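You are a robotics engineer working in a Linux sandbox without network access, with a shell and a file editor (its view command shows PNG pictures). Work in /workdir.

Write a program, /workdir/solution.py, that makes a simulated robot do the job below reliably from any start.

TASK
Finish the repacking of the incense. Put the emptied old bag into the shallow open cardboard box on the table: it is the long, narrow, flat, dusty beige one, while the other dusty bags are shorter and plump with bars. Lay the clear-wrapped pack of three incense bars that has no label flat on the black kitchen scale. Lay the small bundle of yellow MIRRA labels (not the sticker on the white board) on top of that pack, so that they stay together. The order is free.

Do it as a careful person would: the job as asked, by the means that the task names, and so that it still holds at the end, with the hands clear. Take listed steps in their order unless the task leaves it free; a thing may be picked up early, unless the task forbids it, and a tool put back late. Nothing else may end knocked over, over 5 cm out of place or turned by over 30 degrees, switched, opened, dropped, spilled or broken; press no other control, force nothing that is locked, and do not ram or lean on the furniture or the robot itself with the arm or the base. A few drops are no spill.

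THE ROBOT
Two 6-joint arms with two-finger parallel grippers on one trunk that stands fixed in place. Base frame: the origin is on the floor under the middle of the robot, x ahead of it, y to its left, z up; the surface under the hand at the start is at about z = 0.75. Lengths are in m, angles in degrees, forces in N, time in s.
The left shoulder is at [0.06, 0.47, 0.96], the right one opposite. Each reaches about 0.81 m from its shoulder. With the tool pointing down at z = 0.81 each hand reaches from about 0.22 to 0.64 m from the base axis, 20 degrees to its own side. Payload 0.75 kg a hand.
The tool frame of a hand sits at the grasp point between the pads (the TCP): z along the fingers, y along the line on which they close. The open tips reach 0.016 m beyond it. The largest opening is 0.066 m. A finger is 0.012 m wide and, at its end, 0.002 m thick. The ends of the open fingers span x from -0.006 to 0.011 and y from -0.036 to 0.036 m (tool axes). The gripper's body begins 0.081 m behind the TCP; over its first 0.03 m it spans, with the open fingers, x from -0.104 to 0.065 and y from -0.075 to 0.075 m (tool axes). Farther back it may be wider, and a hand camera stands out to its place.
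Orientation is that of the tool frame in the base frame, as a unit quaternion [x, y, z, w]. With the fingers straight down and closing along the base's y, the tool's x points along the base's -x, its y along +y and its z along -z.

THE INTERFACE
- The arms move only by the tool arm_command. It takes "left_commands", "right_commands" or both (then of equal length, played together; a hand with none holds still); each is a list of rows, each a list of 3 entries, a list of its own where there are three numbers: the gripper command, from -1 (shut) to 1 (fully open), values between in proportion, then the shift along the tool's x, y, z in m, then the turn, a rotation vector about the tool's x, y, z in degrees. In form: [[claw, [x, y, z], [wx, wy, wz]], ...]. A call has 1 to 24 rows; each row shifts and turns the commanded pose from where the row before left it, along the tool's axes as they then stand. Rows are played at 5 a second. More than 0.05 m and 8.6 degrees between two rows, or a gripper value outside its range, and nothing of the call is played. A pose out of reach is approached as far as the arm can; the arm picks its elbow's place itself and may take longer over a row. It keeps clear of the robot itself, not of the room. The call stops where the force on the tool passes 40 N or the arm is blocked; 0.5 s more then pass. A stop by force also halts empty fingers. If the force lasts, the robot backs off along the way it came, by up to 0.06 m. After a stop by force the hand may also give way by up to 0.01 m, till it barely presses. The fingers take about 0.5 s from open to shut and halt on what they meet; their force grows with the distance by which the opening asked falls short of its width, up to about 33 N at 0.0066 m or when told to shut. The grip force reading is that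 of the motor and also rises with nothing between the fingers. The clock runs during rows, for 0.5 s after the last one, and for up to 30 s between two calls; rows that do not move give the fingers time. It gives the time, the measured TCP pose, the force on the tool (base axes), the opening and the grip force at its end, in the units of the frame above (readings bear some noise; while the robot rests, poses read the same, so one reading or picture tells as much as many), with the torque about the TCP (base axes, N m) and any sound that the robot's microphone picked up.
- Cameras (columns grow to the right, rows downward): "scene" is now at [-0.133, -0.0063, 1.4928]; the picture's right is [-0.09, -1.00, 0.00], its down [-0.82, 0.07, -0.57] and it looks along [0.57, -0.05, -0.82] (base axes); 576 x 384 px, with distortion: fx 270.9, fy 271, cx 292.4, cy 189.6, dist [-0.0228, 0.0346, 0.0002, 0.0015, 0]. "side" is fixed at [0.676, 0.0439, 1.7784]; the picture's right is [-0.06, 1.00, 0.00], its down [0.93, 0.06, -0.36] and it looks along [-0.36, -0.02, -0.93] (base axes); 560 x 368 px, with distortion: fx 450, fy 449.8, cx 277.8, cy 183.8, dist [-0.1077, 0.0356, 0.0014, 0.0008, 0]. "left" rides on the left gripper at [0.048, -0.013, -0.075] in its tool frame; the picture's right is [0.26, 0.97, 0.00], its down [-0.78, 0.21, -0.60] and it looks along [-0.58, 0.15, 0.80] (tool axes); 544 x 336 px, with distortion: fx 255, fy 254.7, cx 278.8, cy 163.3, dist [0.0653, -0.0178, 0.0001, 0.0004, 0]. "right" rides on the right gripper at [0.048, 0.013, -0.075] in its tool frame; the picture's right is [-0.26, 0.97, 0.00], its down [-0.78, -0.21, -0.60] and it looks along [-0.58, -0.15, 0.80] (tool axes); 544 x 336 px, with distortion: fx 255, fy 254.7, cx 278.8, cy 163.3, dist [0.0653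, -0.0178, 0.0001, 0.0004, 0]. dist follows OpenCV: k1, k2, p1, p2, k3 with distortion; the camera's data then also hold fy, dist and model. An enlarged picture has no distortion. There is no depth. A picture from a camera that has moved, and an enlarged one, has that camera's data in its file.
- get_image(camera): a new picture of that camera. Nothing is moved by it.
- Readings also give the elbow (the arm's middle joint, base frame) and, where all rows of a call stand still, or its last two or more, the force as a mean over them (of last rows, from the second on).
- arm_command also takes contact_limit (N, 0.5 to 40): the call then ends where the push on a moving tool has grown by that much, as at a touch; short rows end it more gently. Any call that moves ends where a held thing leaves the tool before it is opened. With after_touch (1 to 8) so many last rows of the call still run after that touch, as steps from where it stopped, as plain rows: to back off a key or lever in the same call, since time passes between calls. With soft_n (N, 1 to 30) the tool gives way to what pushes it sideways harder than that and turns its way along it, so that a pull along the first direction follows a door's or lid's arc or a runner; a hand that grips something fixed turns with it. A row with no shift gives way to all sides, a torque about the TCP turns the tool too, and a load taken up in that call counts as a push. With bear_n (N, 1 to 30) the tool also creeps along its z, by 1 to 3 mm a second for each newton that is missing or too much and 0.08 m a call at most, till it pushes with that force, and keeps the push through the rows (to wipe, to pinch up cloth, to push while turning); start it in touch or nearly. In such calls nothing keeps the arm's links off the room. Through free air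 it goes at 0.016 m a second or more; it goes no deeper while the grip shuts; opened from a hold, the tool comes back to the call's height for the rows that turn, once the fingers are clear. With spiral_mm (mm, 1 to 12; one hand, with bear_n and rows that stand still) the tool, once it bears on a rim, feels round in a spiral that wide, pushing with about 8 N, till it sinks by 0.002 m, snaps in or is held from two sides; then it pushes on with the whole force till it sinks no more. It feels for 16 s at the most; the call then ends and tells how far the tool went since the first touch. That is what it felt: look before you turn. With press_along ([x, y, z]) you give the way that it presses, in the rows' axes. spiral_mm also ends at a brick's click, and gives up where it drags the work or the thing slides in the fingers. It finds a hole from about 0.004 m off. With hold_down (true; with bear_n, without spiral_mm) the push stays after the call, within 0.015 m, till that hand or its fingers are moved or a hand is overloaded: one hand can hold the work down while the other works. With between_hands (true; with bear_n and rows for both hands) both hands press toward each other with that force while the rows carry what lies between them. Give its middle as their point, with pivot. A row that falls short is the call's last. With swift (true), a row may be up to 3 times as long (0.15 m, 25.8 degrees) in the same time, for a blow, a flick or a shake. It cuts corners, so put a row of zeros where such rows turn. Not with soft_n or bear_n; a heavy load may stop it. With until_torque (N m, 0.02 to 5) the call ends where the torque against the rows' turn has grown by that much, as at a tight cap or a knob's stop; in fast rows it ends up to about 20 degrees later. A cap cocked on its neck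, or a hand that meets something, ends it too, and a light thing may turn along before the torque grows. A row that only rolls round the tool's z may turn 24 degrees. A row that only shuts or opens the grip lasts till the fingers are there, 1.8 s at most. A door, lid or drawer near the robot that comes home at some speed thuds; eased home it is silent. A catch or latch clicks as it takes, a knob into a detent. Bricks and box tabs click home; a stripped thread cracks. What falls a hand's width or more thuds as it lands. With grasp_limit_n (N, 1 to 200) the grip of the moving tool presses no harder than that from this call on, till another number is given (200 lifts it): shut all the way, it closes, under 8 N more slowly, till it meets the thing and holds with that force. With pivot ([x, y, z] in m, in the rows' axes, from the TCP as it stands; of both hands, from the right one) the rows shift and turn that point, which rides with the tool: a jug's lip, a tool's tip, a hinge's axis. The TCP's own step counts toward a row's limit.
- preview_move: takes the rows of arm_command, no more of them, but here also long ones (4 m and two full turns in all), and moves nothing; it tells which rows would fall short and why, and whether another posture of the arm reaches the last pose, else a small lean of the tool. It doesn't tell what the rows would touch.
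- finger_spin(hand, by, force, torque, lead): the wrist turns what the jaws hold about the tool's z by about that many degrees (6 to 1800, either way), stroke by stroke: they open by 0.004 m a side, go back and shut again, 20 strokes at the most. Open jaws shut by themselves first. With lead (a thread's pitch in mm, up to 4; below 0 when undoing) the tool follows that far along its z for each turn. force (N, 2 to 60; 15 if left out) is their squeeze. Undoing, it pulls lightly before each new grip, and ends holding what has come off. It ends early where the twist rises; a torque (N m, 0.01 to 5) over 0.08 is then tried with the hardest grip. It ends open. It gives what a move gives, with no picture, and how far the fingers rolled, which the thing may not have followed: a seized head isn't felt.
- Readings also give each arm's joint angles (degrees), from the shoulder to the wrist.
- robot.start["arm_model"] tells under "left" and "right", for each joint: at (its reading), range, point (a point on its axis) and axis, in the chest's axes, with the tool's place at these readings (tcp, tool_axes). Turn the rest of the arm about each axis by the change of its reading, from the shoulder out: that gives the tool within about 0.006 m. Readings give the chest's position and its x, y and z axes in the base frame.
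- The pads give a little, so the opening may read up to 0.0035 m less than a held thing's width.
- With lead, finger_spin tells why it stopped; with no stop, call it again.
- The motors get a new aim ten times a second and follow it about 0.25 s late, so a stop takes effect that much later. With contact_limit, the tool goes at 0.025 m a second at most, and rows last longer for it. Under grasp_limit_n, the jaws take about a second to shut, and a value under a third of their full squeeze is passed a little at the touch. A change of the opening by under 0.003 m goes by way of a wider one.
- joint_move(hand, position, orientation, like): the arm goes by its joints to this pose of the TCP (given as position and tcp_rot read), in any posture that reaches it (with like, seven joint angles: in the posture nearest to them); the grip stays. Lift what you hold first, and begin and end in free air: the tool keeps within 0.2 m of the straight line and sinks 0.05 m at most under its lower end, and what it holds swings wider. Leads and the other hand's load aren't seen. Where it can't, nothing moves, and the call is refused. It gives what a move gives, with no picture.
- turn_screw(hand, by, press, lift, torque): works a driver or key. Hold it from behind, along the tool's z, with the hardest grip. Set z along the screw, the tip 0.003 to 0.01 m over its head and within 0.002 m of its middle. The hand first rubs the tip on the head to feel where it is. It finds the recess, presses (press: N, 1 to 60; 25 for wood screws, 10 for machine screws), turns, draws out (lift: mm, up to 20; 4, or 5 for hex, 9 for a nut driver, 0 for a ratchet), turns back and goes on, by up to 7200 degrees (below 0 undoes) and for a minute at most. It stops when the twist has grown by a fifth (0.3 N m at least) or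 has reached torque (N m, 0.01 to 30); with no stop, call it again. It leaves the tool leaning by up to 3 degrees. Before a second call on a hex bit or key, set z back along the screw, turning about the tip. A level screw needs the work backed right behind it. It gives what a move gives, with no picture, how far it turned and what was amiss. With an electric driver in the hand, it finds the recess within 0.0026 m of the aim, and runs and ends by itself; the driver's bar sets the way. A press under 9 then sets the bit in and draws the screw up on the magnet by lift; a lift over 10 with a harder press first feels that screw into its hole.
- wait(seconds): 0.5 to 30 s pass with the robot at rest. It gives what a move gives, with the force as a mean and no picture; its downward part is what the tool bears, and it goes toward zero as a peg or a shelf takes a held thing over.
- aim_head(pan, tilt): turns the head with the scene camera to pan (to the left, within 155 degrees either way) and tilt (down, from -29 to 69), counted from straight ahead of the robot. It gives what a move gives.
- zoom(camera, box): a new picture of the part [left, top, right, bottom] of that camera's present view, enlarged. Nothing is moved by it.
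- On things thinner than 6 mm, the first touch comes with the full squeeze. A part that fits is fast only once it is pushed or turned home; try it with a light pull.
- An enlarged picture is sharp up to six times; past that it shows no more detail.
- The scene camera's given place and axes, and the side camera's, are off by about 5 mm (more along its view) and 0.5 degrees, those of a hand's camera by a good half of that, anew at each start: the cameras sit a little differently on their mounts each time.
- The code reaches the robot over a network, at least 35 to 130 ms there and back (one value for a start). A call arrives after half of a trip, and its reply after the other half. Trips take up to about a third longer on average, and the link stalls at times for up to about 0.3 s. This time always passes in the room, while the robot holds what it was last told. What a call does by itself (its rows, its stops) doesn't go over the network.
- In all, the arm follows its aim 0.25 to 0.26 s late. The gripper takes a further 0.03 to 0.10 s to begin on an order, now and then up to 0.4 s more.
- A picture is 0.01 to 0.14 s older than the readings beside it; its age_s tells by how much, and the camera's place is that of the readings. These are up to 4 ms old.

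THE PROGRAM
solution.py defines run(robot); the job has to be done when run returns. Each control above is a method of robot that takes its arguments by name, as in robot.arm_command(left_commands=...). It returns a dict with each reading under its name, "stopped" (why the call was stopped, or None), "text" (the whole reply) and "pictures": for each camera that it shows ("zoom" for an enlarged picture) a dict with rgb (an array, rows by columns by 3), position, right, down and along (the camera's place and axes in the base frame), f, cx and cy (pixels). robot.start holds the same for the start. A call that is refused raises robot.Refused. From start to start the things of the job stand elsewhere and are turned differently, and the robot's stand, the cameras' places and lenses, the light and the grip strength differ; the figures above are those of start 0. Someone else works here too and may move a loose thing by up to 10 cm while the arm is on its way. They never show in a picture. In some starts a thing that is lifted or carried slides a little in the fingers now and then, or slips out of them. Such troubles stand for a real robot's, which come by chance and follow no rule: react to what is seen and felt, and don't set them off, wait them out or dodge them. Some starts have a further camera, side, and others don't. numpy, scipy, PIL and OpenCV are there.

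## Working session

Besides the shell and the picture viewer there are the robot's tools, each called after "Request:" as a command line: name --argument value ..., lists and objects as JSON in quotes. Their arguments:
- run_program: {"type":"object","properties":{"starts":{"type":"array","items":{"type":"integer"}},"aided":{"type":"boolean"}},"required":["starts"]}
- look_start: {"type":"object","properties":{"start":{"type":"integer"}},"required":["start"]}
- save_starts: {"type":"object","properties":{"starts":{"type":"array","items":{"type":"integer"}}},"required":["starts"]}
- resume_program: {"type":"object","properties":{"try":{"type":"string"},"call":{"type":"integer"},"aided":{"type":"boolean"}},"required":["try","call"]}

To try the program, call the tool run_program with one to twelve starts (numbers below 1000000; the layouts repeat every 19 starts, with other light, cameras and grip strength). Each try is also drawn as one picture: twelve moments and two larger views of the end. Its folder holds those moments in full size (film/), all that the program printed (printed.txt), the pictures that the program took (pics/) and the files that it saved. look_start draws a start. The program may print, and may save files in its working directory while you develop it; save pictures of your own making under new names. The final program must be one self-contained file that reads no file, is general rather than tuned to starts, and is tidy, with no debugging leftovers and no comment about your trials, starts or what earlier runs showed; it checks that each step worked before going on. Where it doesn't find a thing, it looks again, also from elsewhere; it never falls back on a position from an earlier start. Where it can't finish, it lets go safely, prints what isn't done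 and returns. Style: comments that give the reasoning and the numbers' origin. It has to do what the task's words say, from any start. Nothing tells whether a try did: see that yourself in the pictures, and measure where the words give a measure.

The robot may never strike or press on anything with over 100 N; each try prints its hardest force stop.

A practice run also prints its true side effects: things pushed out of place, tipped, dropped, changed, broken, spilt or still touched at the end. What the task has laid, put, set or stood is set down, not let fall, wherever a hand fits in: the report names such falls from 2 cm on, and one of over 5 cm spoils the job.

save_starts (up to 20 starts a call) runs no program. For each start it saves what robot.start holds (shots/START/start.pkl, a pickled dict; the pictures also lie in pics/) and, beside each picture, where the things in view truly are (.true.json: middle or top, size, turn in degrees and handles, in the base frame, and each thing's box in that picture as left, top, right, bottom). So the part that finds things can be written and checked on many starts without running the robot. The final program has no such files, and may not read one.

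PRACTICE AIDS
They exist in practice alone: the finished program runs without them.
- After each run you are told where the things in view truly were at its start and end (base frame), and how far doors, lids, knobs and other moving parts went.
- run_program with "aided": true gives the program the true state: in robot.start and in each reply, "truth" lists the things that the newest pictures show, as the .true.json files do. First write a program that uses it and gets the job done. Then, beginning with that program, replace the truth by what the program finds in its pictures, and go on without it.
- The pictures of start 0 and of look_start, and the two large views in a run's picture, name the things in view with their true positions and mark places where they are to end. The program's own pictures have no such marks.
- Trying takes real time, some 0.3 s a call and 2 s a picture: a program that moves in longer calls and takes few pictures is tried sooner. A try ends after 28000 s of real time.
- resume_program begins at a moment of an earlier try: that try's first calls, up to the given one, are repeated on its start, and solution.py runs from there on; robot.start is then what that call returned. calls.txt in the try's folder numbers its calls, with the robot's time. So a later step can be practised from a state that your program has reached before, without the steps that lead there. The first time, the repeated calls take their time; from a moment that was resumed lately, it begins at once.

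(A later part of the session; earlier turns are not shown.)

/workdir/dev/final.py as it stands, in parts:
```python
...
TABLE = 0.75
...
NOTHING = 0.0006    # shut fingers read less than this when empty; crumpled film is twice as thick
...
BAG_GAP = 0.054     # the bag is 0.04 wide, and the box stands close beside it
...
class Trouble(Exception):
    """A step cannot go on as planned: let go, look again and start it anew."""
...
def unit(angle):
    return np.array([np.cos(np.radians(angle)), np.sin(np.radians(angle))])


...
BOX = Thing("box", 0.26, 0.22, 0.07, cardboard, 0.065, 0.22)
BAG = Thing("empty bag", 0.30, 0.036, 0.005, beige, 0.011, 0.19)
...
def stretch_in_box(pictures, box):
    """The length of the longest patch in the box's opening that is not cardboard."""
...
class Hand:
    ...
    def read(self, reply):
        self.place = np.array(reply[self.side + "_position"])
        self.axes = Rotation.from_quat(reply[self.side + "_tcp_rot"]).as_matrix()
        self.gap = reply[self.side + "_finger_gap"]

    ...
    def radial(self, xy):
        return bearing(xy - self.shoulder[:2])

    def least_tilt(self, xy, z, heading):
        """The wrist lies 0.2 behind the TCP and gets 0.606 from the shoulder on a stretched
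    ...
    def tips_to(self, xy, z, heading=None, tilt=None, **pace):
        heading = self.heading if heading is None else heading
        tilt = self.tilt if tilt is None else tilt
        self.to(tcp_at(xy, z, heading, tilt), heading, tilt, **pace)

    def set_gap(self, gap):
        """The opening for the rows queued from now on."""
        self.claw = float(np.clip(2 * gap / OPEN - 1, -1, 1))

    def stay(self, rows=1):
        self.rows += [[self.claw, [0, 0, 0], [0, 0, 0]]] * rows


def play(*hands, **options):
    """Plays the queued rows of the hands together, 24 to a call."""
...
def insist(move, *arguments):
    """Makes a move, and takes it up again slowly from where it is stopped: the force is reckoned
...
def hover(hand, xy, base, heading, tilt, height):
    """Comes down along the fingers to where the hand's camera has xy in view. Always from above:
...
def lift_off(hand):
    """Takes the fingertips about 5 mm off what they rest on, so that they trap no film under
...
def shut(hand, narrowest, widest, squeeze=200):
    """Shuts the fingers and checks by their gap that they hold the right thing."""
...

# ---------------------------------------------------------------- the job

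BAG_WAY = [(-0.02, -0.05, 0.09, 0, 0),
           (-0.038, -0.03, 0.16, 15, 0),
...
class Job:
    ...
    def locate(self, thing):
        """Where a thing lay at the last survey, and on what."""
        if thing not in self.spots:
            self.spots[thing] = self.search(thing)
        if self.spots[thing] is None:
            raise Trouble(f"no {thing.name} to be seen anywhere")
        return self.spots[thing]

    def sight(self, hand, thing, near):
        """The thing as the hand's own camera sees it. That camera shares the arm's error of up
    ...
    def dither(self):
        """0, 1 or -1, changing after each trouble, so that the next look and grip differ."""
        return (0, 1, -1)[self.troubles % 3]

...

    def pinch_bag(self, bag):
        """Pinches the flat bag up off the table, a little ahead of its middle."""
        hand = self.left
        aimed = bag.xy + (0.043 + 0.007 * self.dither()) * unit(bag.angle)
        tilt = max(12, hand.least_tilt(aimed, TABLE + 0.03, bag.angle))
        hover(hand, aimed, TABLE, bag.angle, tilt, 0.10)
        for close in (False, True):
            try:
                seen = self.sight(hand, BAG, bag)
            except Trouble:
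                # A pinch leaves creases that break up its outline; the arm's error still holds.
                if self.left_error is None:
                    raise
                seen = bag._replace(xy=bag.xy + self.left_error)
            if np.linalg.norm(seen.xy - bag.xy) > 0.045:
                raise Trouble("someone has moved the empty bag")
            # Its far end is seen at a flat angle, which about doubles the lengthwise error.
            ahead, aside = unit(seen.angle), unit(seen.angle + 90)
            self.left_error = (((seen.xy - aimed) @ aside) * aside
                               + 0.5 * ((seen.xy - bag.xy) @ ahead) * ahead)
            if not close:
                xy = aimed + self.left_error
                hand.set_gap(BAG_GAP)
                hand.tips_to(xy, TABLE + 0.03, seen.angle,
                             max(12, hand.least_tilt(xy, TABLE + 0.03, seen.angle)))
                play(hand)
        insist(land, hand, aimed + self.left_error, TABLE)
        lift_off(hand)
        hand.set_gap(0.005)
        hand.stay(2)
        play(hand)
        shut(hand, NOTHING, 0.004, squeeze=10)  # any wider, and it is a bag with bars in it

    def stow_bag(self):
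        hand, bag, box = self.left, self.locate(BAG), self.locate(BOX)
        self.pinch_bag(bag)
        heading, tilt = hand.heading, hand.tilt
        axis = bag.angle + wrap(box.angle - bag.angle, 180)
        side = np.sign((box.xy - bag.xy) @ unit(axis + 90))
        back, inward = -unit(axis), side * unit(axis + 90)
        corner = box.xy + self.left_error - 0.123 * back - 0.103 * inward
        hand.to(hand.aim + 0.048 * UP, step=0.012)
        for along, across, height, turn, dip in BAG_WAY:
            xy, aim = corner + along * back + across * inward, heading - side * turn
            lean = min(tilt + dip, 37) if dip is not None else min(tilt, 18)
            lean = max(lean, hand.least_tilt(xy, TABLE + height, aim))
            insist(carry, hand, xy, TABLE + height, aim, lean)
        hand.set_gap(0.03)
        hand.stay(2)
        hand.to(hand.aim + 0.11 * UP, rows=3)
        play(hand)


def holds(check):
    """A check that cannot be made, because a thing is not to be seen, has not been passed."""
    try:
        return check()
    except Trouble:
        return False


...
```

View /workdir/dev/s1.png

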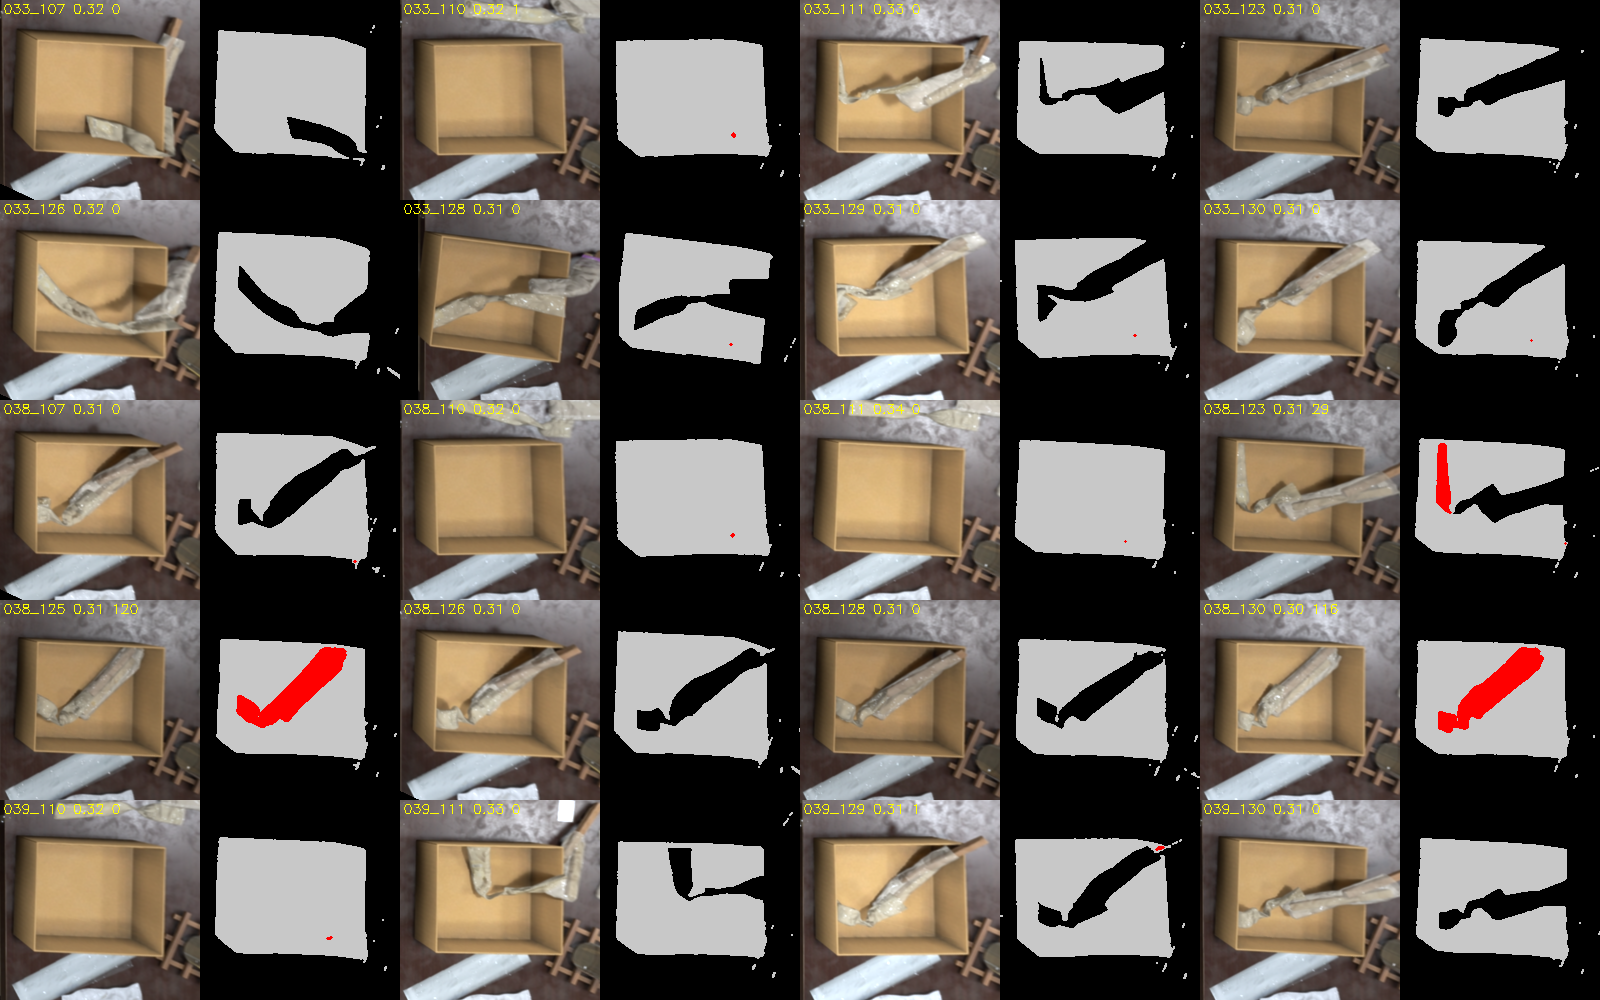

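View /workdir/dev/sheet.png

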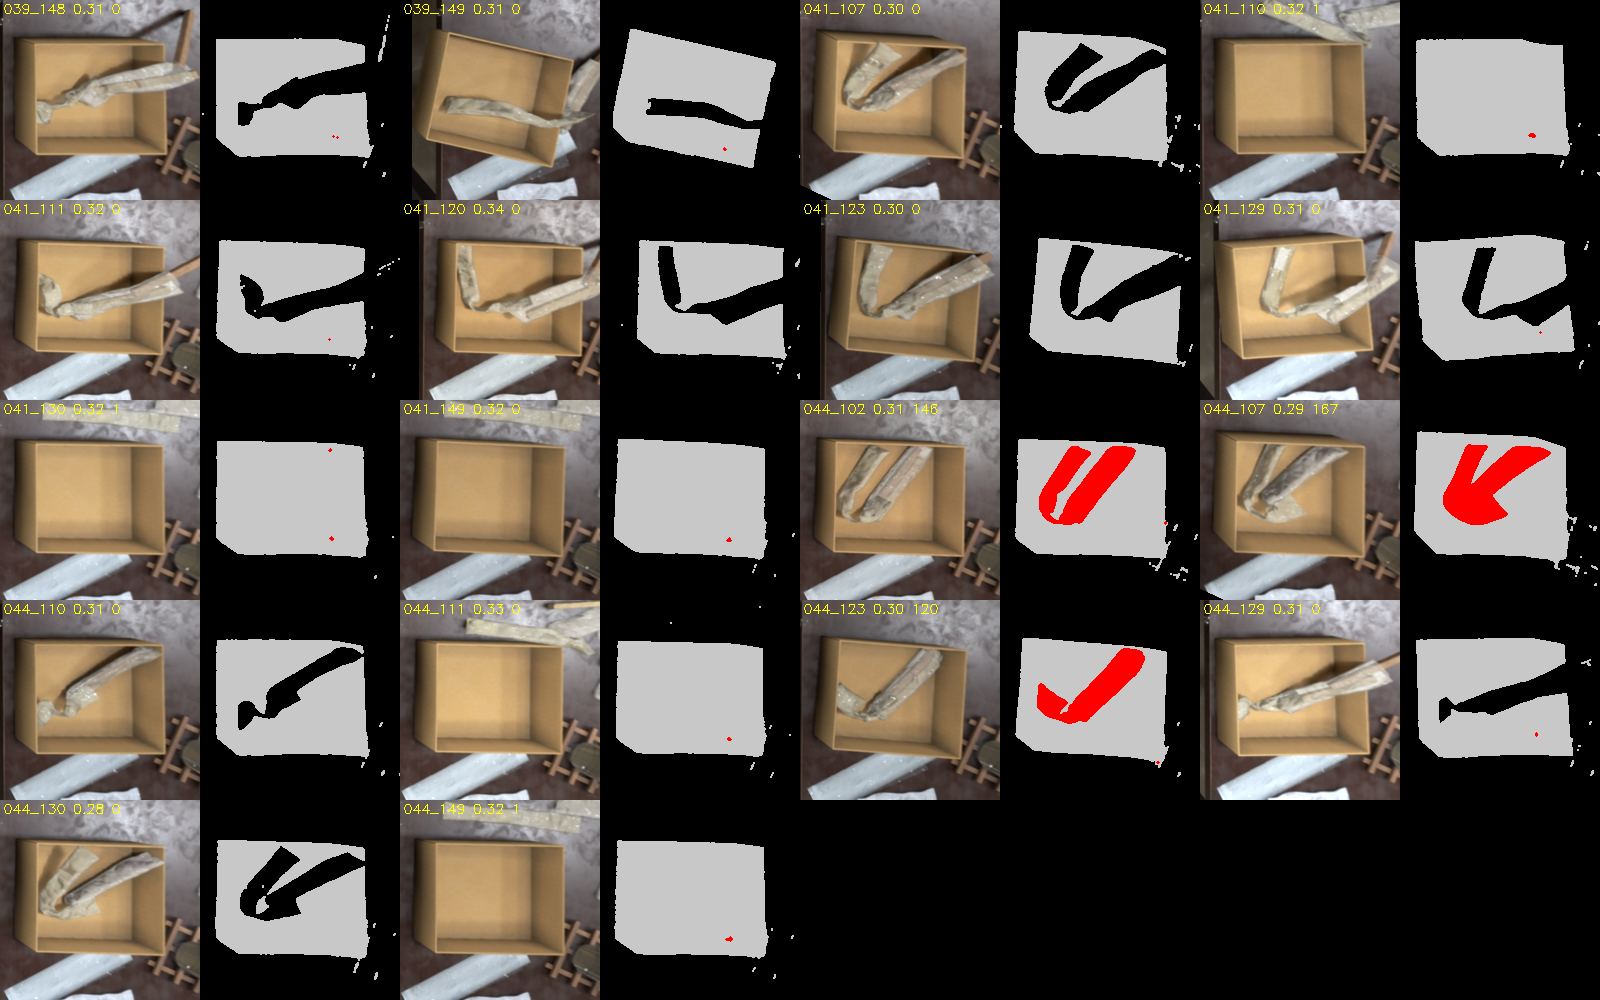

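```bash
cd /workdir; python - <<'E'
s=open('dev/final.py').read()
old=s[s.index('    def pinch_bag(self, bag):'):s.index('    def stow_bag(self):')]
new='''    def pinch_bag(self, bag):
        """Pinches the flat bag up off the table. A paper slip lies in it up to its middle, and a
        full bag lies on it from 0.09 ahead of there: the fingers take the bare film between."""
        hand = self.left
        aimed = bag.xy + (0.043 + 0.007 * self.dither()) * unit(bag.angle)
        hover(hand, aimed, TABLE, *pinch_attitude(hand, aimed, bag.angle), 0.10)
        for close in (False, True):
            try:
                seen = self.sight(hand, BAG, bag)
            except Trouble:
                # A pinch leaves creases that break up its outline; the arm's error still holds.
                if self.left_error is None:
                    raise
                seen = bag._replace(xy=bag.xy + self.left_error)
            if np.linalg.norm(seen.xy - bag.xy) > 0.045:
                raise Trouble("someone has moved the empty bag")
            # Its far end is seen at a flat angle, which about doubles the lengthwise error.
            ahead, aside = unit(seen.angle), unit(seen.angle + 90)
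            self.left_error = (((seen.xy - aimed) @ aside) * aside
                               + 0.5 * ((seen.xy - bag.xy) @ ahead) * ahead)
            if not close:
                xy = aimed + self.left_error
                hand.set_gap(BAG_GAP)
                hand.tips_to(xy, TABLE + 0.03, *pinch_attitude(hand, xy, seen.angle))
                play(hand)
        insist(land, hand, aimed + self.left_error, TABLE)
        lift_off(hand)
        hand.set_gap(0.005)
        hand.stay(2)
        play(hand)
        shut(hand, NOTHING, 0.004, squeeze=10)  # any wider, and it is a bag with bars in it

'''
s=s.replace(old,new)
s=s.replace('''# ---------------------------------------------------------------- the job

''','''def pinch_attitude(hand, xy, angle):
    """Heading and tilt for pinching the bag beside the box. Leaning over 33 degrees, the gripper's
    rail would come down on the rim; turning a little toward the shoulder's line saves tilt."""
    for skew in (0, 5, 10, 15, 20):
        heading = angle + np.clip(hand.radial(xy) - angle, -skew, skew)
        tilt = hand.least_tilt(xy, TABLE + 0.03, heading)
        if tilt <= 30:
            break
    return heading, max(tilt, 12)


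# ---------------------------------------------------------------- the job

''')
s=s.replace('''        hand, bag, box = self.left, self.locate(BAG), self.locate(BOX)
        self.pinch_bag(bag)
''','''        hand, box = self.left, self.locate(BOX)
        if stretch_in_box(self.pictures, box) > 0.08:
            raise Trouble("it lies across the rim, where a new pinch would drag the box along")
        bag = self.locate(BAG)
        self.pinch_bag(bag)
''')
open('dev/final.py','w').write(s)
E
cp dev/final.py solution.py; python -c "import solution"
```

```text
(no output)
```

Request:
run_program --starts '[206,205]'

```text
start 206: the program ran to its end; ended at 124 s after 89 calls; force stops 1, the hardest at 40 N; side effects: none; picture: runs/045_start206/film.png
truly, at the start (base frame, m): empty dusty bag middle [0.554, 0.066, 0.756]; order box top [0.468, 0.226, 0.756], turned -89.0 degrees; unlabelled incense pack middle [0.437, -0.093, 0.756], turned -106.0 degrees; kitchen scale pan top [0.518, -0.3, 0.768], turned -90.0 degrees; bundle of mirra labels middle [0.63, -0.118, 0.755], turned -166.0 degrees; tape strip middle [0.3, 0.086, 0.75], turned -96.0 degrees; kitchen scale tare button middle [0.414, -0.355, 0.769], slid to -0.0 (shut 0.0, open 0.002); kitchen scale middle [0.5, -0.3, 0.759], turned -90.0 degrees; open order box middle [0.468, 0.226, 0.787], turned -89.0 degrees; label slip middle [0.529, 0.065, 0.751], its own corners [[0.505, 0.074, 0.751], [0.506, 0.053, 0.751], [0.554, 0.057, 0.751], [0.552, 0.077, 0.751]], 100% lying open; packing tape roll middle [0.437, -0.471, 0.774], turned -90.0 degrees; sealed bundle of cellophane bags middle [0.454, 0.421, 0.752], its own corners [[0.344, 0.518, 0.753], [0.312, 0.456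, 0.753], [0.564, 0.324, 0.752], [0.597, 0.387, 0.753]], 100% lying open; new cellophane bag middle [0.449, 0.427, 0.755]
truly, at the end (base frame, m): empty dusty bag middle [0.403, 0.256, 0.778]; order box top [0.462, 0.241, 0.757], turned -85.0 degrees; unlabelled incense pack middle [0.516, -0.292, 0.774], turned -42.0 degrees; kitchen scale pan top [0.518, -0.3, 0.768], turned -90.0 degrees; bundle of mirra labels middle [0.522, -0.283, 0.785], turned -129.0 degrees; packing tape roll middle [0.437, -0.471, 0.774], turned -90.0 degrees; kitchen scale tare button middle [0.414, -0.355, 0.769], slid to -0.0 (shut 0.0, open 0.002); new cellophane bag middle [0.441, 0.436, 0.755]; sealed bundle of cellophane bags middle [0.454, 0.422, 0.752], its own corners [[0.344, 0.518, 0.753], [0.311, 0.456, 0.753], [0.564, 0.326, 0.752], [0.596, 0.388, 0.753]], 100% lying open; crumpled empty bag middle [0.448, 0.552, 0.762]; crumpled empty bag middle [0.506, 0.481, 0.756]; label slip middle [0.39, 0.215, 0.764], its own corners [[0.413, 0.203, 0.758], [0.401, 0.192, 0.771], [0.367, 0.226, 0.77], [0.379, 0.238, 0.757]], 95% lying open; kitchen scale middle [0.5, -0.3, 0.759], turned -90.0 degrees; open order box middle [0.462, 0.24, 0.788], turned -85.0 degrees; new cellophane bag middle [0.488, -0.675, 0.75]; mobile phone middle [0.575, -0.565, 0.754], turned -82.0 degrees
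truly, parts that move: kitchen scale tare button slides from 0 (shut) to 2 (open) mm: -0 at the start, -0 to -0 on the way, -0 at the end
Trouble in laying the pack on the scale: someone has moved the pack
Trouble in laying the pack on the scale: stopped in row 3 (right hand): the held thing left the tool; the commanded pose is now the measured one
All three steps are done.

start 205: the program ran to its end; ended at 215 s after 174 calls; force stops 0; side effects: none; picture: runs/045_start205/film.png
truly, at the start (base frame, m): empty dusty bag middle [0.554, 0.116, 0.756]; order box top [0.456, 0.272, 0.756], turned -92.0 degrees; unlabelled incense pack middle [0.454, -0.057, 0.756], turned -38.0 degrees; kitchen scale pan top [0.518, -0.25, 0.768], turned -90.0 degrees; bundle of mirra labels middle [0.638, -0.105, 0.755], turned -2.0 degrees; kitchen scale tare button middle [0.414, -0.305, 0.769], slid to -0.0 (shut 0.0, open 0.002); open order box middle [0.456, 0.272, 0.787], turned -92.0 degrees; label slip middle [0.529, 0.115, 0.751], its own corners [[0.505, 0.124, 0.751], [0.506, 0.103, 0.751], [0.554, 0.107, 0.751], [0.552, 0.127, 0.751]], 100% lying open; kitchen scale middle [0.5, -0.25, 0.759], turned -90.0 degrees; packing tape roll middle [0.437, -0.421, 0.774], turned -90.0 degrees
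truly, at the end (base frame, m): empty dusty bag middle [0.388, 0.323, 0.816]; order box top [0.439, 0.285, 0.756], turned -94.0 degrees; unlabelled incense pack middle [0.53, -0.255, 0.774], turned -48.0 degrees; kitchen scale pan top [0.518, -0.25, 0.768], turned -90.0 degrees; bundle of mirra labels middle [0.55, -0.246, 0.785], turned -50.0 degrees; label slip middle [0.343, 0.336, 0.767], its own corners [[0.319, 0.341, 0.759], [0.324, 0.321, 0.759], [0.368, 0.331, 0.776], [0.362, 0.352, 0.776]], 100% lying open; packing tape roll middle [0.437, -0.421, 0.774], turned -90.0 degrees; new cellophane bag middle [0.449, 0.477, 0.755]; sealed bundle of cellophane bags middle [0.454, 0.471, 0.752], its own corners [[0.344, 0.568, 0.753], [0.312, 0.506, 0.753], [0.564, 0.375, 0.752], [0.597, 0.436, 0.753]], 100% lying open; kitchen scale tare button middle [0.414, -0.305, 0.769], slid to -0.0 (shut 0.0, open 0.002); open order box middle [0.438, 0.284, 0.787], turned -94.0 degrees; crumpled empty bag middle [0.448, 0.602, 0.762]; dusty pino bag middle [0.537, 0.271, 0.831]; pino incense bar middle [0.543, 0.276, 0.832], turned 177.0 degrees; crumpled empty bag middle [0.509, 0.532, 0.757]; new cellophane bag middle [0.488, -0.625, 0.75]
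truly, parts that move: kitchen scale tare button slides from 0 (shut) to 2 (open) mm: -0 at the start, -0 to 0.6 on the way, -0 at the end
Trouble in laying the pack on the scale: the pack slipped out of the fingers
Trouble in drawing the arms back: stopped in row 1 (right hand): the held thing left the tool; the commanded pose is now the measured one
Trouble in putting the empty bag into the box: the fingers closed to 0.0000, which is not the thing's width
All three steps are done.
```

```bash
cd /workdir; cmp solution.py dev/final.py && echo same
```

```text
same
```

View /workdir/runs/045_start205/film.png

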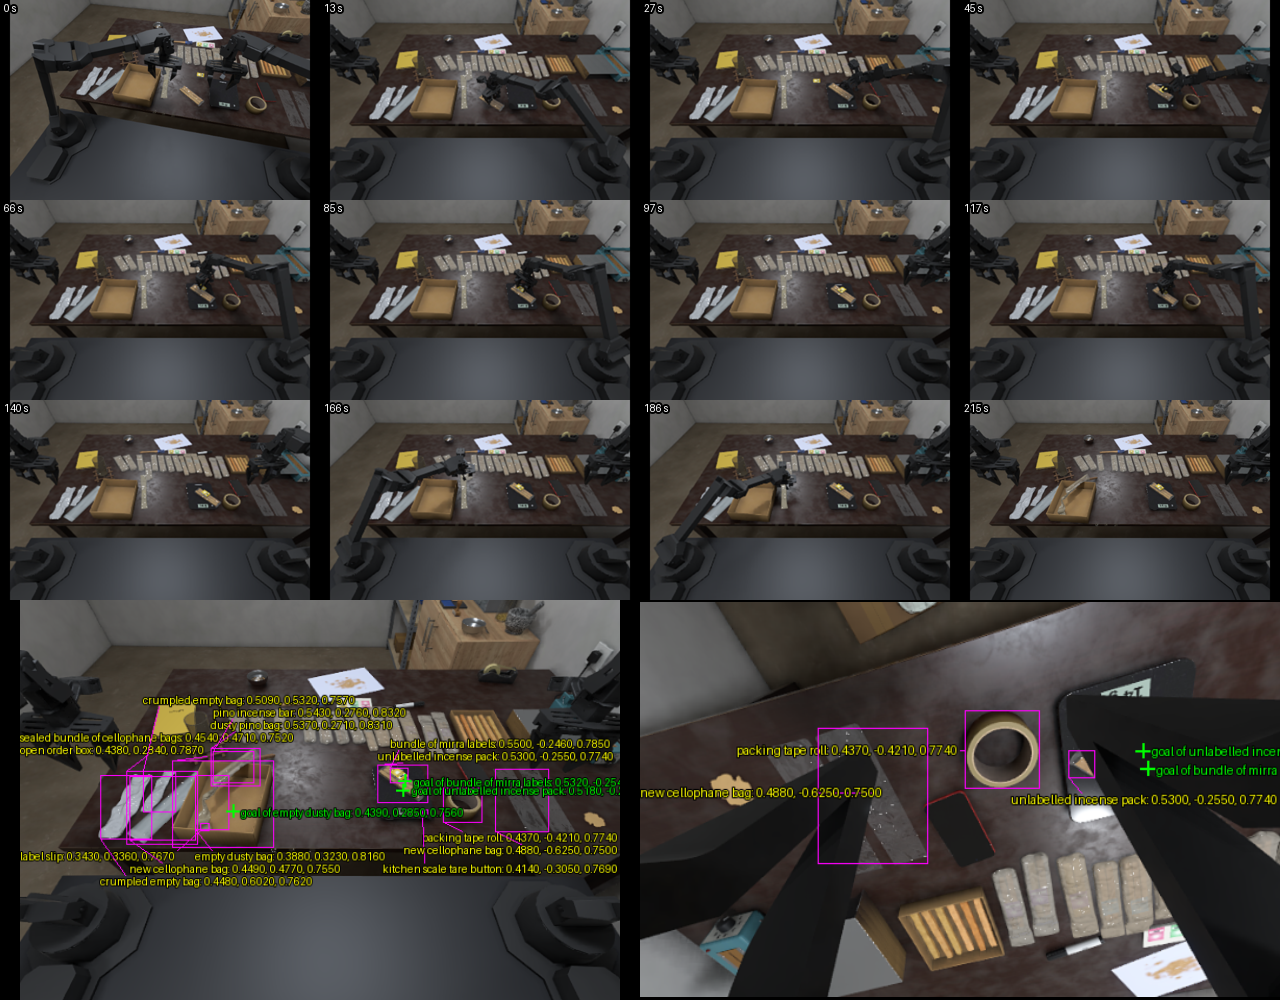

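View /workdir/runs/045_start206/film.png

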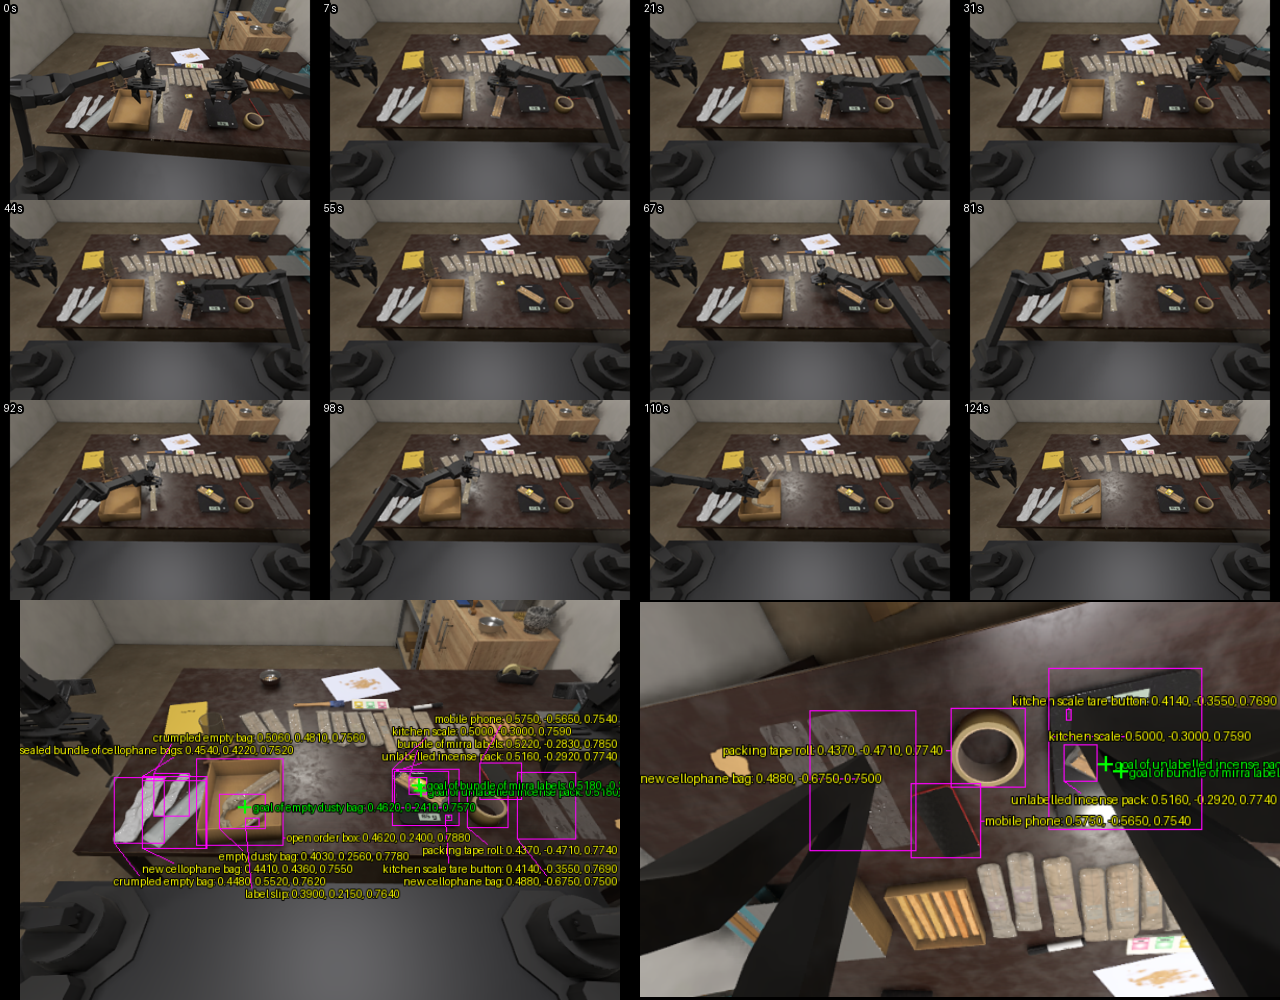

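```bash
cd /workdir; for d in runs/*; do n=$(basename $d); echo -n "$n "; done; echo; grep -l "closeup" runs/*/solution.py | tr '\n' ' '; echo; cat dev/xlib.py; cat dev/x1.py; cat dev/x2.py
```

```text
002_start0 003_start0 004_start0 005_start0 006_start1 006_start2 006_start3 006_start4 007_start10 007_start11 007_start12 007_start13 007_start14 007_start15 007_start16 007_start5 007_start6 007_start7 007_start8 007_start9 008_start24 008_start25 008_start26 008_start28 008_start29 008_start30 008_start32 008_start36 008_start37 010_start43 010_start47 010_start51 010_start55 010_start56 010_start62 010_start70 010_start75 011_start51 013_start100 013_start101 013_start102 013_start103 013_start104 013_start105 013_start106 013_start107 013_start108 013_start109 013_start110 013_start111 014_start100 014_start101 014_start102 014_start103 014_start104 014_start105 014_start106 014_start107 014_start108 014_start109 014_start110 014_start111 015_start100 015_start101 015_start102 015_start103 015_start104 015_start105 015_start106 015_start107 015_start108 015_start109 015_start110 015_start111 016_start111 017_start111 018_start111 019_start108 019_start109 019_start110 019_start111 019_start112 019_start113 019_start114 019_start115 019_start116 019_start117 019_start118 019_start119 020_start107 020_start110 021_start104 021_start105 021_start106 021_start107 022_start100 022_start101 022_start102 022_start103 022_start108 022_start109 022_start110 022_start111 022_start112 022_start113 022_start114 022_start115 023_start101 024_start24 025_start120 025_start121 025_start122 025_start123 025_start124 025_start125 025_start126 025_start127 025_start128 026_start123 027_start120 027_start123 027_start125 027_start127 027_start128 027_start129 027_start130 027_start133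 028_start130 029_start111 029_start120 029_start123 029_start125 029_start126 029_start128 029_start129 029_start130 030_start130 031_start130 032_start130 033_start107 033_start110 033_start111 033_start123 033_start126 033_start128 033_start129 033_start130 034_start110 035_start110 036_start110 037_start130 038_start107 038_start110 038_start111 038_start123 038_start125 038_start126 038_start128 038_start130 039_start110 039_start111 039_start129 039_start130 039_start148 039_start149 040_start110 040_start111 040_start129 040_start130 040_start148 040_start149 041_start107 041_start110 041_start111 041_start120 041_start123 041_start129 041_start130 041_start149 042_start110 043_start110 044_start102 044_start107 044_start110 044_start111 044_start123 044_start129 044_start130 044_start149 045_start205 045_start206 
runs/023_start101/solution.py runs/024_start24/solution.py runs/026_start123/solution.py runs/028_start130/solution.py runs/030_start130/solution.py runs/031_start130/solution.py runs/032_start130/solution.py runs/034_start110/solution.py runs/035_start110/solution.py runs/036_start110/solution.py runs/037_start130/solution.py 

def truth(robot, eyes, P):
    r = zoom_at(robot, 'scene', eyes.head, P, 700)
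    T = {t['name']: t for t in r['truth']}
    for n in ('empty dusty bag', 'dusty pino bag'):
        if n in T: log('    ', n, T[n]['centre'], T[n]['corners'])
    return T
def closeup(robot, cam, P, f):
    pic = robot.get_image(camera=cam)['pictures'][cam]
    return zoom_at(robot, cam, pic, P, f)
def safe(*hands):
    try: play(*hands)
    except Trouble as t: log('STOP', str(t)[:90])

def run(robot):
    job = Job(robot); L, R = job.left, job.right
    park(L, R); job.survey()
    bag = job.locate(BAG)
    T = truth(robot, job.eyes, [*bag.xy, 0.75])
    c = np.array(T['empty dusty bag']['centre'][:2]); hook = c + [0.094, -0.013]
    hover(L, hook - [0.03, 0], TABLE, 0, L.least_tilt(hook - [0.03, 0], 0.78, 0), 0.035)
    closeup(robot, 'left', [*hook, 0.756], 700)
    L.to(L.aim + 0.06 * UP)
    grip, err = job.pinch_bag(bag, 0.02)
    L.tips_to(grip, 0.80, L.heading, L.tilt); safe(L)
    L.tips_to(grip - [0.10, 0.01], 0.83, L.heading, L.tilt, step=0.03); safe(L)
    T = truth(robot, job.eyes, [*grip, 0.78])
    cs = np.array(T['dusty pino bag']['corners']); near = cs[np.argsort(cs[:, 0])[:2]]; h = near[near[:, 1].argmax()]
    log('hook', h)
    for heading, tilt, d, z in ((70, 35, 0.035, 0.0), (50, 45, 0.035, -0.03)):
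        R.tips_to(h[:2] - (d + 0.08) * unit(heading), 0.92, heading, tilt)
        R.tips_to(h[:2] - (d + 0.02) * unit(heading), max(h[2] + z + 0.01, 0.785), heading, tilt); safe(R)
        closeup(robot, 'right', h, 900)
    if 'side' in robot.start['pictures']: closeup(robot, 'side', h, 2600)
    closeup(robot, 'scene', h, 1600)

def run(robot):
    L, R = Hand(robot, 'left'), Hand(robot, 'right'); L.claw = R.claw = -1.0
    class E: head = robot.get_image(camera='scene')['pictures']['scene']
    def go(hand, d, step=0.01):
        n = int(np.ceil(np.linalg.norm(d) / step))
        for _ in range(n):
            hand.rows.append([-1.0, (hand.aim_axes.T @ np.array(d) / n).tolist(), [0, 0, 0]])
        hand.aim = hand.aim + d
    def state(tag):
        r = robot.wait(seconds=0.5)
        log(tag, 'R', r['right_position'], r['right_contact_force'], r['right_finger_gap'], 'L', r['left_position'], r['left_contact_force'], r['left_finger_gap'])
    state('start')
    truth(robot, E, [0.45, 0.05, 0.76])
    go(R, [0.02, -0.07, 0.09], 0.03); safe(R); state('up')
    d = np.array([-0.75, -0.4, 0.53])
    for k in range(7):
        go(R, 0.015 * d, 0.005); safe(R); state(f'pull{k}')
        for w in ([0, 0.03, 0.025], [0, -0.06, -0.04], [0, 0.03, 0.015]):
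            if k >= 3: go(R, w, 0.02)
        if k >= 3:
            safe(R); state('wiggled'); truth(robot, E, [0.42, 0.03, 0.78])
    robot.wait(seconds=5); state('held'); truth(robot, E, [0.42, 0.03, 0.78])
```

```bash
cd /workdir; tail -n +8 dev/e4.py | cut -c1-220; echo ======; tail -n +9 dev/e5.py | cut -c1-220; echo ======; tail -n +10 dev/e6.py | cut -c1-220; echo =====; tail -n +10 dev/e7.py | cut -c1-220
```

```text
    print(V)
    c=np.array(T(tr,'empty dusty bag')['centre']);c[2]=0.75
    hook=c+[0.116,0.009,0]
    def look(tag,h='left'):
        print(tag)
        r=zoom_at(robot,'scene',sc,hook-[0.05,0,0],3);rep(r,['empty dusty bag','dusty pino bag'])
        r=zoom_at(robot,'side',sd,hook,2.5);rep(r,['dusty pino bag','open order box']);robot.get_image(camera=h)
    def rad(h,p):
        d=np.array(p)-SH[h];return np.degrees(np.arctan2(d[1],d[0]))
    if V in('side','fwd','jerk','jerkup','jerkside'):
        g=c+([-0.10,-0.011,0] if V=='jerk' else [0.06,0.0,0]);hd=0
        a=need_tilt('left',g,hd);R=rot(hd,a);print(V,a)
        L.grip=0.48
        tcp=tcp_for(g,R)
        L.go(tcp+[0,-0.005,0.11],R,step=0.05,turn=8)
        land(L,tcp);robot.get_image(camera='left')
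        L.cp;L.go(L.cp+[0,0,0.008],n=1)
        L.jaw(-1,2);look('shut')
        L.go(L.cp+[0,0,0.03],n=1)
        if V=='side':
            L.go(L.cp+[0,0.022,0.0],n=2);look('side')
            L.go(L.cp+[0,0.0,0.05],n=2);L.go(L.cp+[0,0.05,0.02],n=3);look('up')
        if V=='fwd':
            L.go(L.cp+[0.03,0.01,0.0],rot(hd,a+8),n=3);look('fwd')
            L.go(L.cp+[0,0.05,0.0],n=3);look('side')
        if V=='jerk':
            L.go(L.cp+[0.03,0,0.0],n=2);look('slack')
            L.go(L.cp+[-0.15,0,0.0],n=1,swift=True);look('jerk')
        if V=='jerkup':
            L.go(L.cp+[0,0.02,0.145],n=1,swift=True);look('jerk')
        if V=='jerkside':
            L.go(L.cp+[-0.145,-0.01,0.02],n=1,swift=True);look('jerk')
    elif V=='spread':
        g=hook+[0.018,0.006,0];hd=0
        a=need_tilt('left',g+[0,-0.03,0],hd,0.592);R=rot(hd,a);print(V,a)
        R=Ro.from_rotvec([-5,0,0],degrees=True).as_matrix()@R
        L.grip=-1
        tcp=tcp_for(g,R)
        L.go(tcp+[0,0,0.11],R,step=0.05,turn=8)
        land(L,tcp,0.012);look('pin')
        for k in range(2):
            rows=[]
            for i in range(3):
                L.grip+=0.3;rows+=L.rows(L.cp-R[:,1]*0.3*0.033/2,R,n=1)
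            L.send(rows,'spread');look('spread')
        L.go(L.cp+[0,0,0.11],n=3)
        L.go([0.35,0.40,1.0],rot(-10,10),step=0.05);look('end')
    else:
        gl=c+([0.135,-0.028,0.013] if V!='push2' else [0.08,-0.036,0.0]);gr=c+[-0.115,-0.009,0]
        hl=rad('left',gl);hr=rad('right',gr)
        al=need_tilt('left',gl+([0.045,0,0] if V=='push2' else 0),hl,0.592);ar=need_tilt('right',gr,hr);print(hl,al,hr,ar)
        Rl=rot(hl,al);RR=rot(hr,ar);pl=tcp_for(gl,Rl);pr=tcp_for(gr,RR)
        L.grip=-1;Rr.grip=0.2 if V=='pinch2' else -1
        both(robot,L,Rr,pl+[0,0,0.11],Rl,pr+[0,0,0.11],RR,14);look('hover','right')
        land(L,pl,0.008 if V!='push2' else 0.002);land(Rr,pr,0.01);look('pinned');robot.get_image(camera='right')
        if V=='push2':
            L.go(L.cp+[0.058,0.006,0.008],n=5);look('pushed')
            L.go(L.cp+[-0.02,0,0.12],n=3)
            Rr.go(Rr.cp+[-0.04,0,0],n=3);look('pull','right')
        else:
            if V=='pinch2':
                Rr.jaw(-1,2);Rr.go(Rr.cp+[0,0,0.04],n=1);look('pinched','right')
            Rr.go(Rr.cp+[-0.04,-0.005,0],n=4);look('pull','right')
            Rr.go(Rr.cp+[-0.04,-0.005,0],n=4);look('pull','right')
            L.go(L.cp+[0,0,0.12],n=3)
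            Rr.go(Rr.cp+[-0.03,0,0],n=3);look('pull','right')
======
    sc=robot.start['pictures']['scene'];sd=robot.start['pictures']['side'];tr=robot.start
    lab=T(tr,'bundle of mirra labels')['centre']
    V={(0.626,-0.117):'Ax',(0.561,-0.073):'Aup',(0.545,-0.071):'P1',(0.622,-0.085):'P2',(0.544,-0.059):'P3',(0.457,-0.076):'S8',
       (0.59,-0.117):'S4',(0.626,-0.227):'S14',(0.619,-0.182):'Afwd'}[tuple(lab[:2])]
    print(V)
    c=np.array(T(tr,'empty dusty bag')['centre']);c[2]=0.75
    hook=c+[0.10,-0.01,0]
    def look(tag,h='left'):
        print(tag)
        r=zoom_at(robot,'scene',sc,hook-[0.05,0,0],3);rep(r,['empty dusty bag','dusty pino bag'])
        r=zoom_at(robot,'side',sd,hook,2.5);rep(r,['dusty pino bag','open order box']);robot.get_image(camera=h)
    gr=c+[-0.128,-0.012,0];hr=40
    ar=need_tilt('right',gr,hr,0.59);RR=rot(hr,ar);pr=tcp_for(gr,RR);print('right',ar)
    L.grip=-1;Rr.grip=0.75
    both(robot,L,Rr,[0.50,0.27,0.97],rot(-30,20),pr+[0,0,0.06],RR,9)
    pinch(Rr,pr);look('pinched','right')
    if V[0]=='A':
        Rr.go(Rr.cp+[0,0,0.035],n=1)
        Rr.go(Rr.cp+[-0.14,-0.01,0],n=4)
        r=zoom_at(robot,'side',sd,hook-[0.05,0,0],2.5);rep(r);t=T(r,'dusty pino bag')
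        cs=np.array(t['corners']);o=np.argsort(cs[:,0]);ne=cs[o[:2]].mean(0);fe=cs[o[2:]].mean(0);d=(fe-ne)/np.linalg.norm(fe-ne)
        gl=ne+0.085*d;gl[2]=0.75;hl=np.degrees(np.arctan2(d[1],d[0]))-15
        al=need_tilt('left',gl,hl,0.594);Rl=rot(hl,al);pl=tcp_for(gl,Rl);print('left',gl,hl,al)
        L.grip=1;L.go(pl+[0,0,0.08],Rl,step=0.05,turn=8);pinch(L,pl);look('held')
        D={'Ax':[[-0.02,0,0]]*4,'Aup':[[0.03,0.03,0.07],[-0.01,0.02,0.03],[-0.01,0.02,0.03],[-0.01,0.02,0.03]],'Afwd':[[0.04,0.01,0.0],[0.04,0.01,0.0],[-0.06,0.03,0.0],[-0.06,0.03,0]]}[V]
    else:
        D=[[-0.025,0,0]]*5
        if V[0]=='S':
            gl=c+[0.072,0.005,0];hl=-20;L.grip=0.6
        else:
            gl=c+{'P1':[0.135,-0.028,0.013],'P2':[0.088,-0.028,0],'P3':[0.112,-0.036,0.0]}[V];hl=rad('left',gl);L.grip=0.2 if V=='P3' else -1
        al=need_tilt('left',gl,hl,0.592);Rl=rot(hl,al);pl=tcp_for(gl,Rl);print('left',gl,hl,al)
        L.go(pl+[0,0,0.09],Rl,step=0.05,turn=8)
        if V=='P1':land(L,pl,0.022)
        elif V=='P2':land(L,pl,0.012)
        elif V=='P3':pinch(L,pl)
        else:pinch(L,pl,int(V[1:])/33-1)
        look('held')
        Rr.go(Rr.cp+[0,0,0.03],n=1)
    for d in D:
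        Rr.go(Rr.cp+d,step=0.015,tag='pull');L.take(Rr.r);print('    L',L.p,L.F,L.gap);look('pull')
======
            r=zoom_at(robot,cam,pic,P,k);t=T(r,'dusty pino bag')
            if t:break
        rep(r,['empty dusty bag','dusty pino bag']);b=T(r,'empty dusty bag')
        cs=np.array(t['corners']);o=np.argsort(np.linalg.norm(cs-b['centre'],axis=1));ne=cs[o[:2]].mean(0);fe=cs[o[2:]].mean(0);ne[2]=fe[2]=0.75
        return ne,(fe-ne)/np.linalg.norm(fe-ne),b
    def look(tag,P):
        print(tag)
        r=zoom_at(robot,'scene',sc,P,4);rep(r,['empty dusty bag','dusty pino bag']);robot.get_image(camera='left');robot.get_image(camera='right')
    g=c+[-0.05,-0.004,0];R=rot(0,0);p=tcp_for(g,R);L.grip=0.5;Rr.grip=1
    both(robot,L,Rr,p+[0,-0.003,0.10],R,[0.45,-0.25,0.97],rot(30,25),7)
    pinch(L,p)
    L.send(L.rows(L.cp+[0,-0.015,0.03],R,n=1)+L.rows(L.cp+[-0.135,-0.02,0],R,n=4)+L.rows(L.cp+[0,0,-0.025],R,n=1),'drag')
    L.jaw(0.4);L.send(L.rows(L.cp+[0,0,0.15],R,n=3)+L.rows(np.array([0.38,0.25,0.96]),R,step=0.05))
    ne,d,b=pino([0.57,0.02,0.75])
    gr=ne+0.11*d;hr=ang(d)+18;ar=need_tilt('right',gr,hr,0.594);RR=rot(hr,ar);pr=tcp_for(gr,RR);print('right',gr,hr,ar)
    Rr.go(pr+[0,0,0.07],RR,step=0.05,turn=8);pinch(Rr,pr,0.0)
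    Rr.jaw(-0.3)
    rows=Rr.rows(Rr.cp+[0,0,0.025],RR,n=1);p0=Rr.cp.copy();tot=-88-ang(d)
    for i in range(1,13):
        Q=Rz(tot*i/12);rows+=Rr.rows(ne+np.array([0.02,-0.04,0])*i/12+Q@(p0-ne),Q@RR,n=1)
    rows+=Rr.rows(Rr.cp+[0,0,-0.025],Rr.cR,n=1);Rr.send(rows,'swing')
    Rr.jaw(1);Rr.go(Rr.cp+[0,0,0.09],n=2)
    ne,d,b=pino([0.49,-0.1,0.75])
    gr=ne+0.155*d;hr=ang(-d);RR=rot(hr,25);pr=tcp_for(gr,RR);print('right',gr,hr)
    cs=np.array(b['corners']);o=np.argsort(-cs[:,0]);fe=cs[o[:2]].mean(0);fe[2]=0.75;e=cs[o[0]]-cs[o[1]];e=np.array([e[1],-e[0],0]);e*=np.sign(e[0])/np.linalg.norm(e)
    gl=fe-s*e;hl=ang(e);al=need_tilt('left',gl,hl,0.594);Rl=rot(hl,al);pl=tcp_for(gl,Rl);print('left',gl,hl,al)
    L.grip=0.7 if s!=0.05 else 0.1
    both(robot,L,Rr,pl+[0,0,0.10],Rl,pr+[0,0,0.07],RR,20)
    pinch(Rr,pr);pinch(L,pl);look('held',ne)
    L.go(L.cp+[0,0.0,0.03],n=1)
    D={'y':[0,1,0],'up':[0,0.4,0.9],'twist':[0,0.8,0.6],'jerk':[0,0.8,0.6]}[V];D=np.array(D)
    def pull(x,**k):
        L.go(L.cp+D*x,tag='pull',**k);Rr.take(L.r);print('    R',Rr.p,Rr.F,Rr.gap)
    pull(0.03,step=0.015);look('pull',ne)
    pull(0.025,step=0.015);look('pull',ne)
    if V=='twist':
        R0=L.cR.copy()
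        for a in(45,-45):
            L.go(L.cp,Rz(a)@R0,turn=8.4,tag='tw');look('tw',ne)
    if V=='jerk':
        pull(-0.05,n=1);pull(0.09,n=1,swift=True);look('pull',ne)
    else:
        pull(0.025,step=0.015);look('pull',ne)
        pull(0.025,step=0.015);look('pull',ne)
=====
def run(robot):
    L=Arm(robot,'left');Rr=Arm(robot,'right')
    sc=robot.get_image(camera='scene')['pictures']['scene']
    def look(tag,P):
        print(tag)
        r=zoom_at(robot,'scene',sc,P,5);rep(r,['empty dusty bag','dusty pino bag']);robot.get_image(camera='left');robot.get_image(camera='right')
    ne=np.array([0.457,-0.043,0.75]);d=np.array([0.087,-0.163,0]);d/=np.linalg.norm(d)
    gr=ne+0.16*d;hr=ang(-d);RR=rot(hr,40);pr=tcp_for(gr,RR)
    glide(Rr,pr+[0,0,0.12],25,0);glide(Rr,pr+[0,0,0.07],hr,40)
    pinch(Rr,pr)
    r=zoom_at(robot,'scene',sc,ne,5);rep(r);b=T(r,'empty dusty bag')
    cs=np.array(b['corners']);o=np.argsort(-cs[:,0]);fe=cs[o[:2]].mean(0);fe[2]=0.75;e=cs[o[0]]-cs[o[1]];e=np.array([e[1],-e[0],0]);e*=np.sign(e[0])/np.linalg.norm(e)
    gl=fe-0.016*e+0.006*np.array([-e[1],e[0],0]);hl=ang(e);al=max(35,need_tilt('left',gl,hl,0.59));Rl=rot(hl,al);pl=tcp_for(gl,Rl);print('left',gl,hl,al)
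    L.grip=0.35
    glide(L,pl+[-0.02,0.03,0.08],hl,al);look('hover',ne)
    pinch(L,pl);look('held',ne)
    L.go(L.cp+[0,0.0,0.03],n=1)
    for k in range(6):
        L.go(L.cp+np.array([0,0.7,0.7])*0.025,step=0.015,tag='pull');Rr.take(L.r);print('    R',Rr.p,Rr.F,Rr.gap);look('pull',ne)
```

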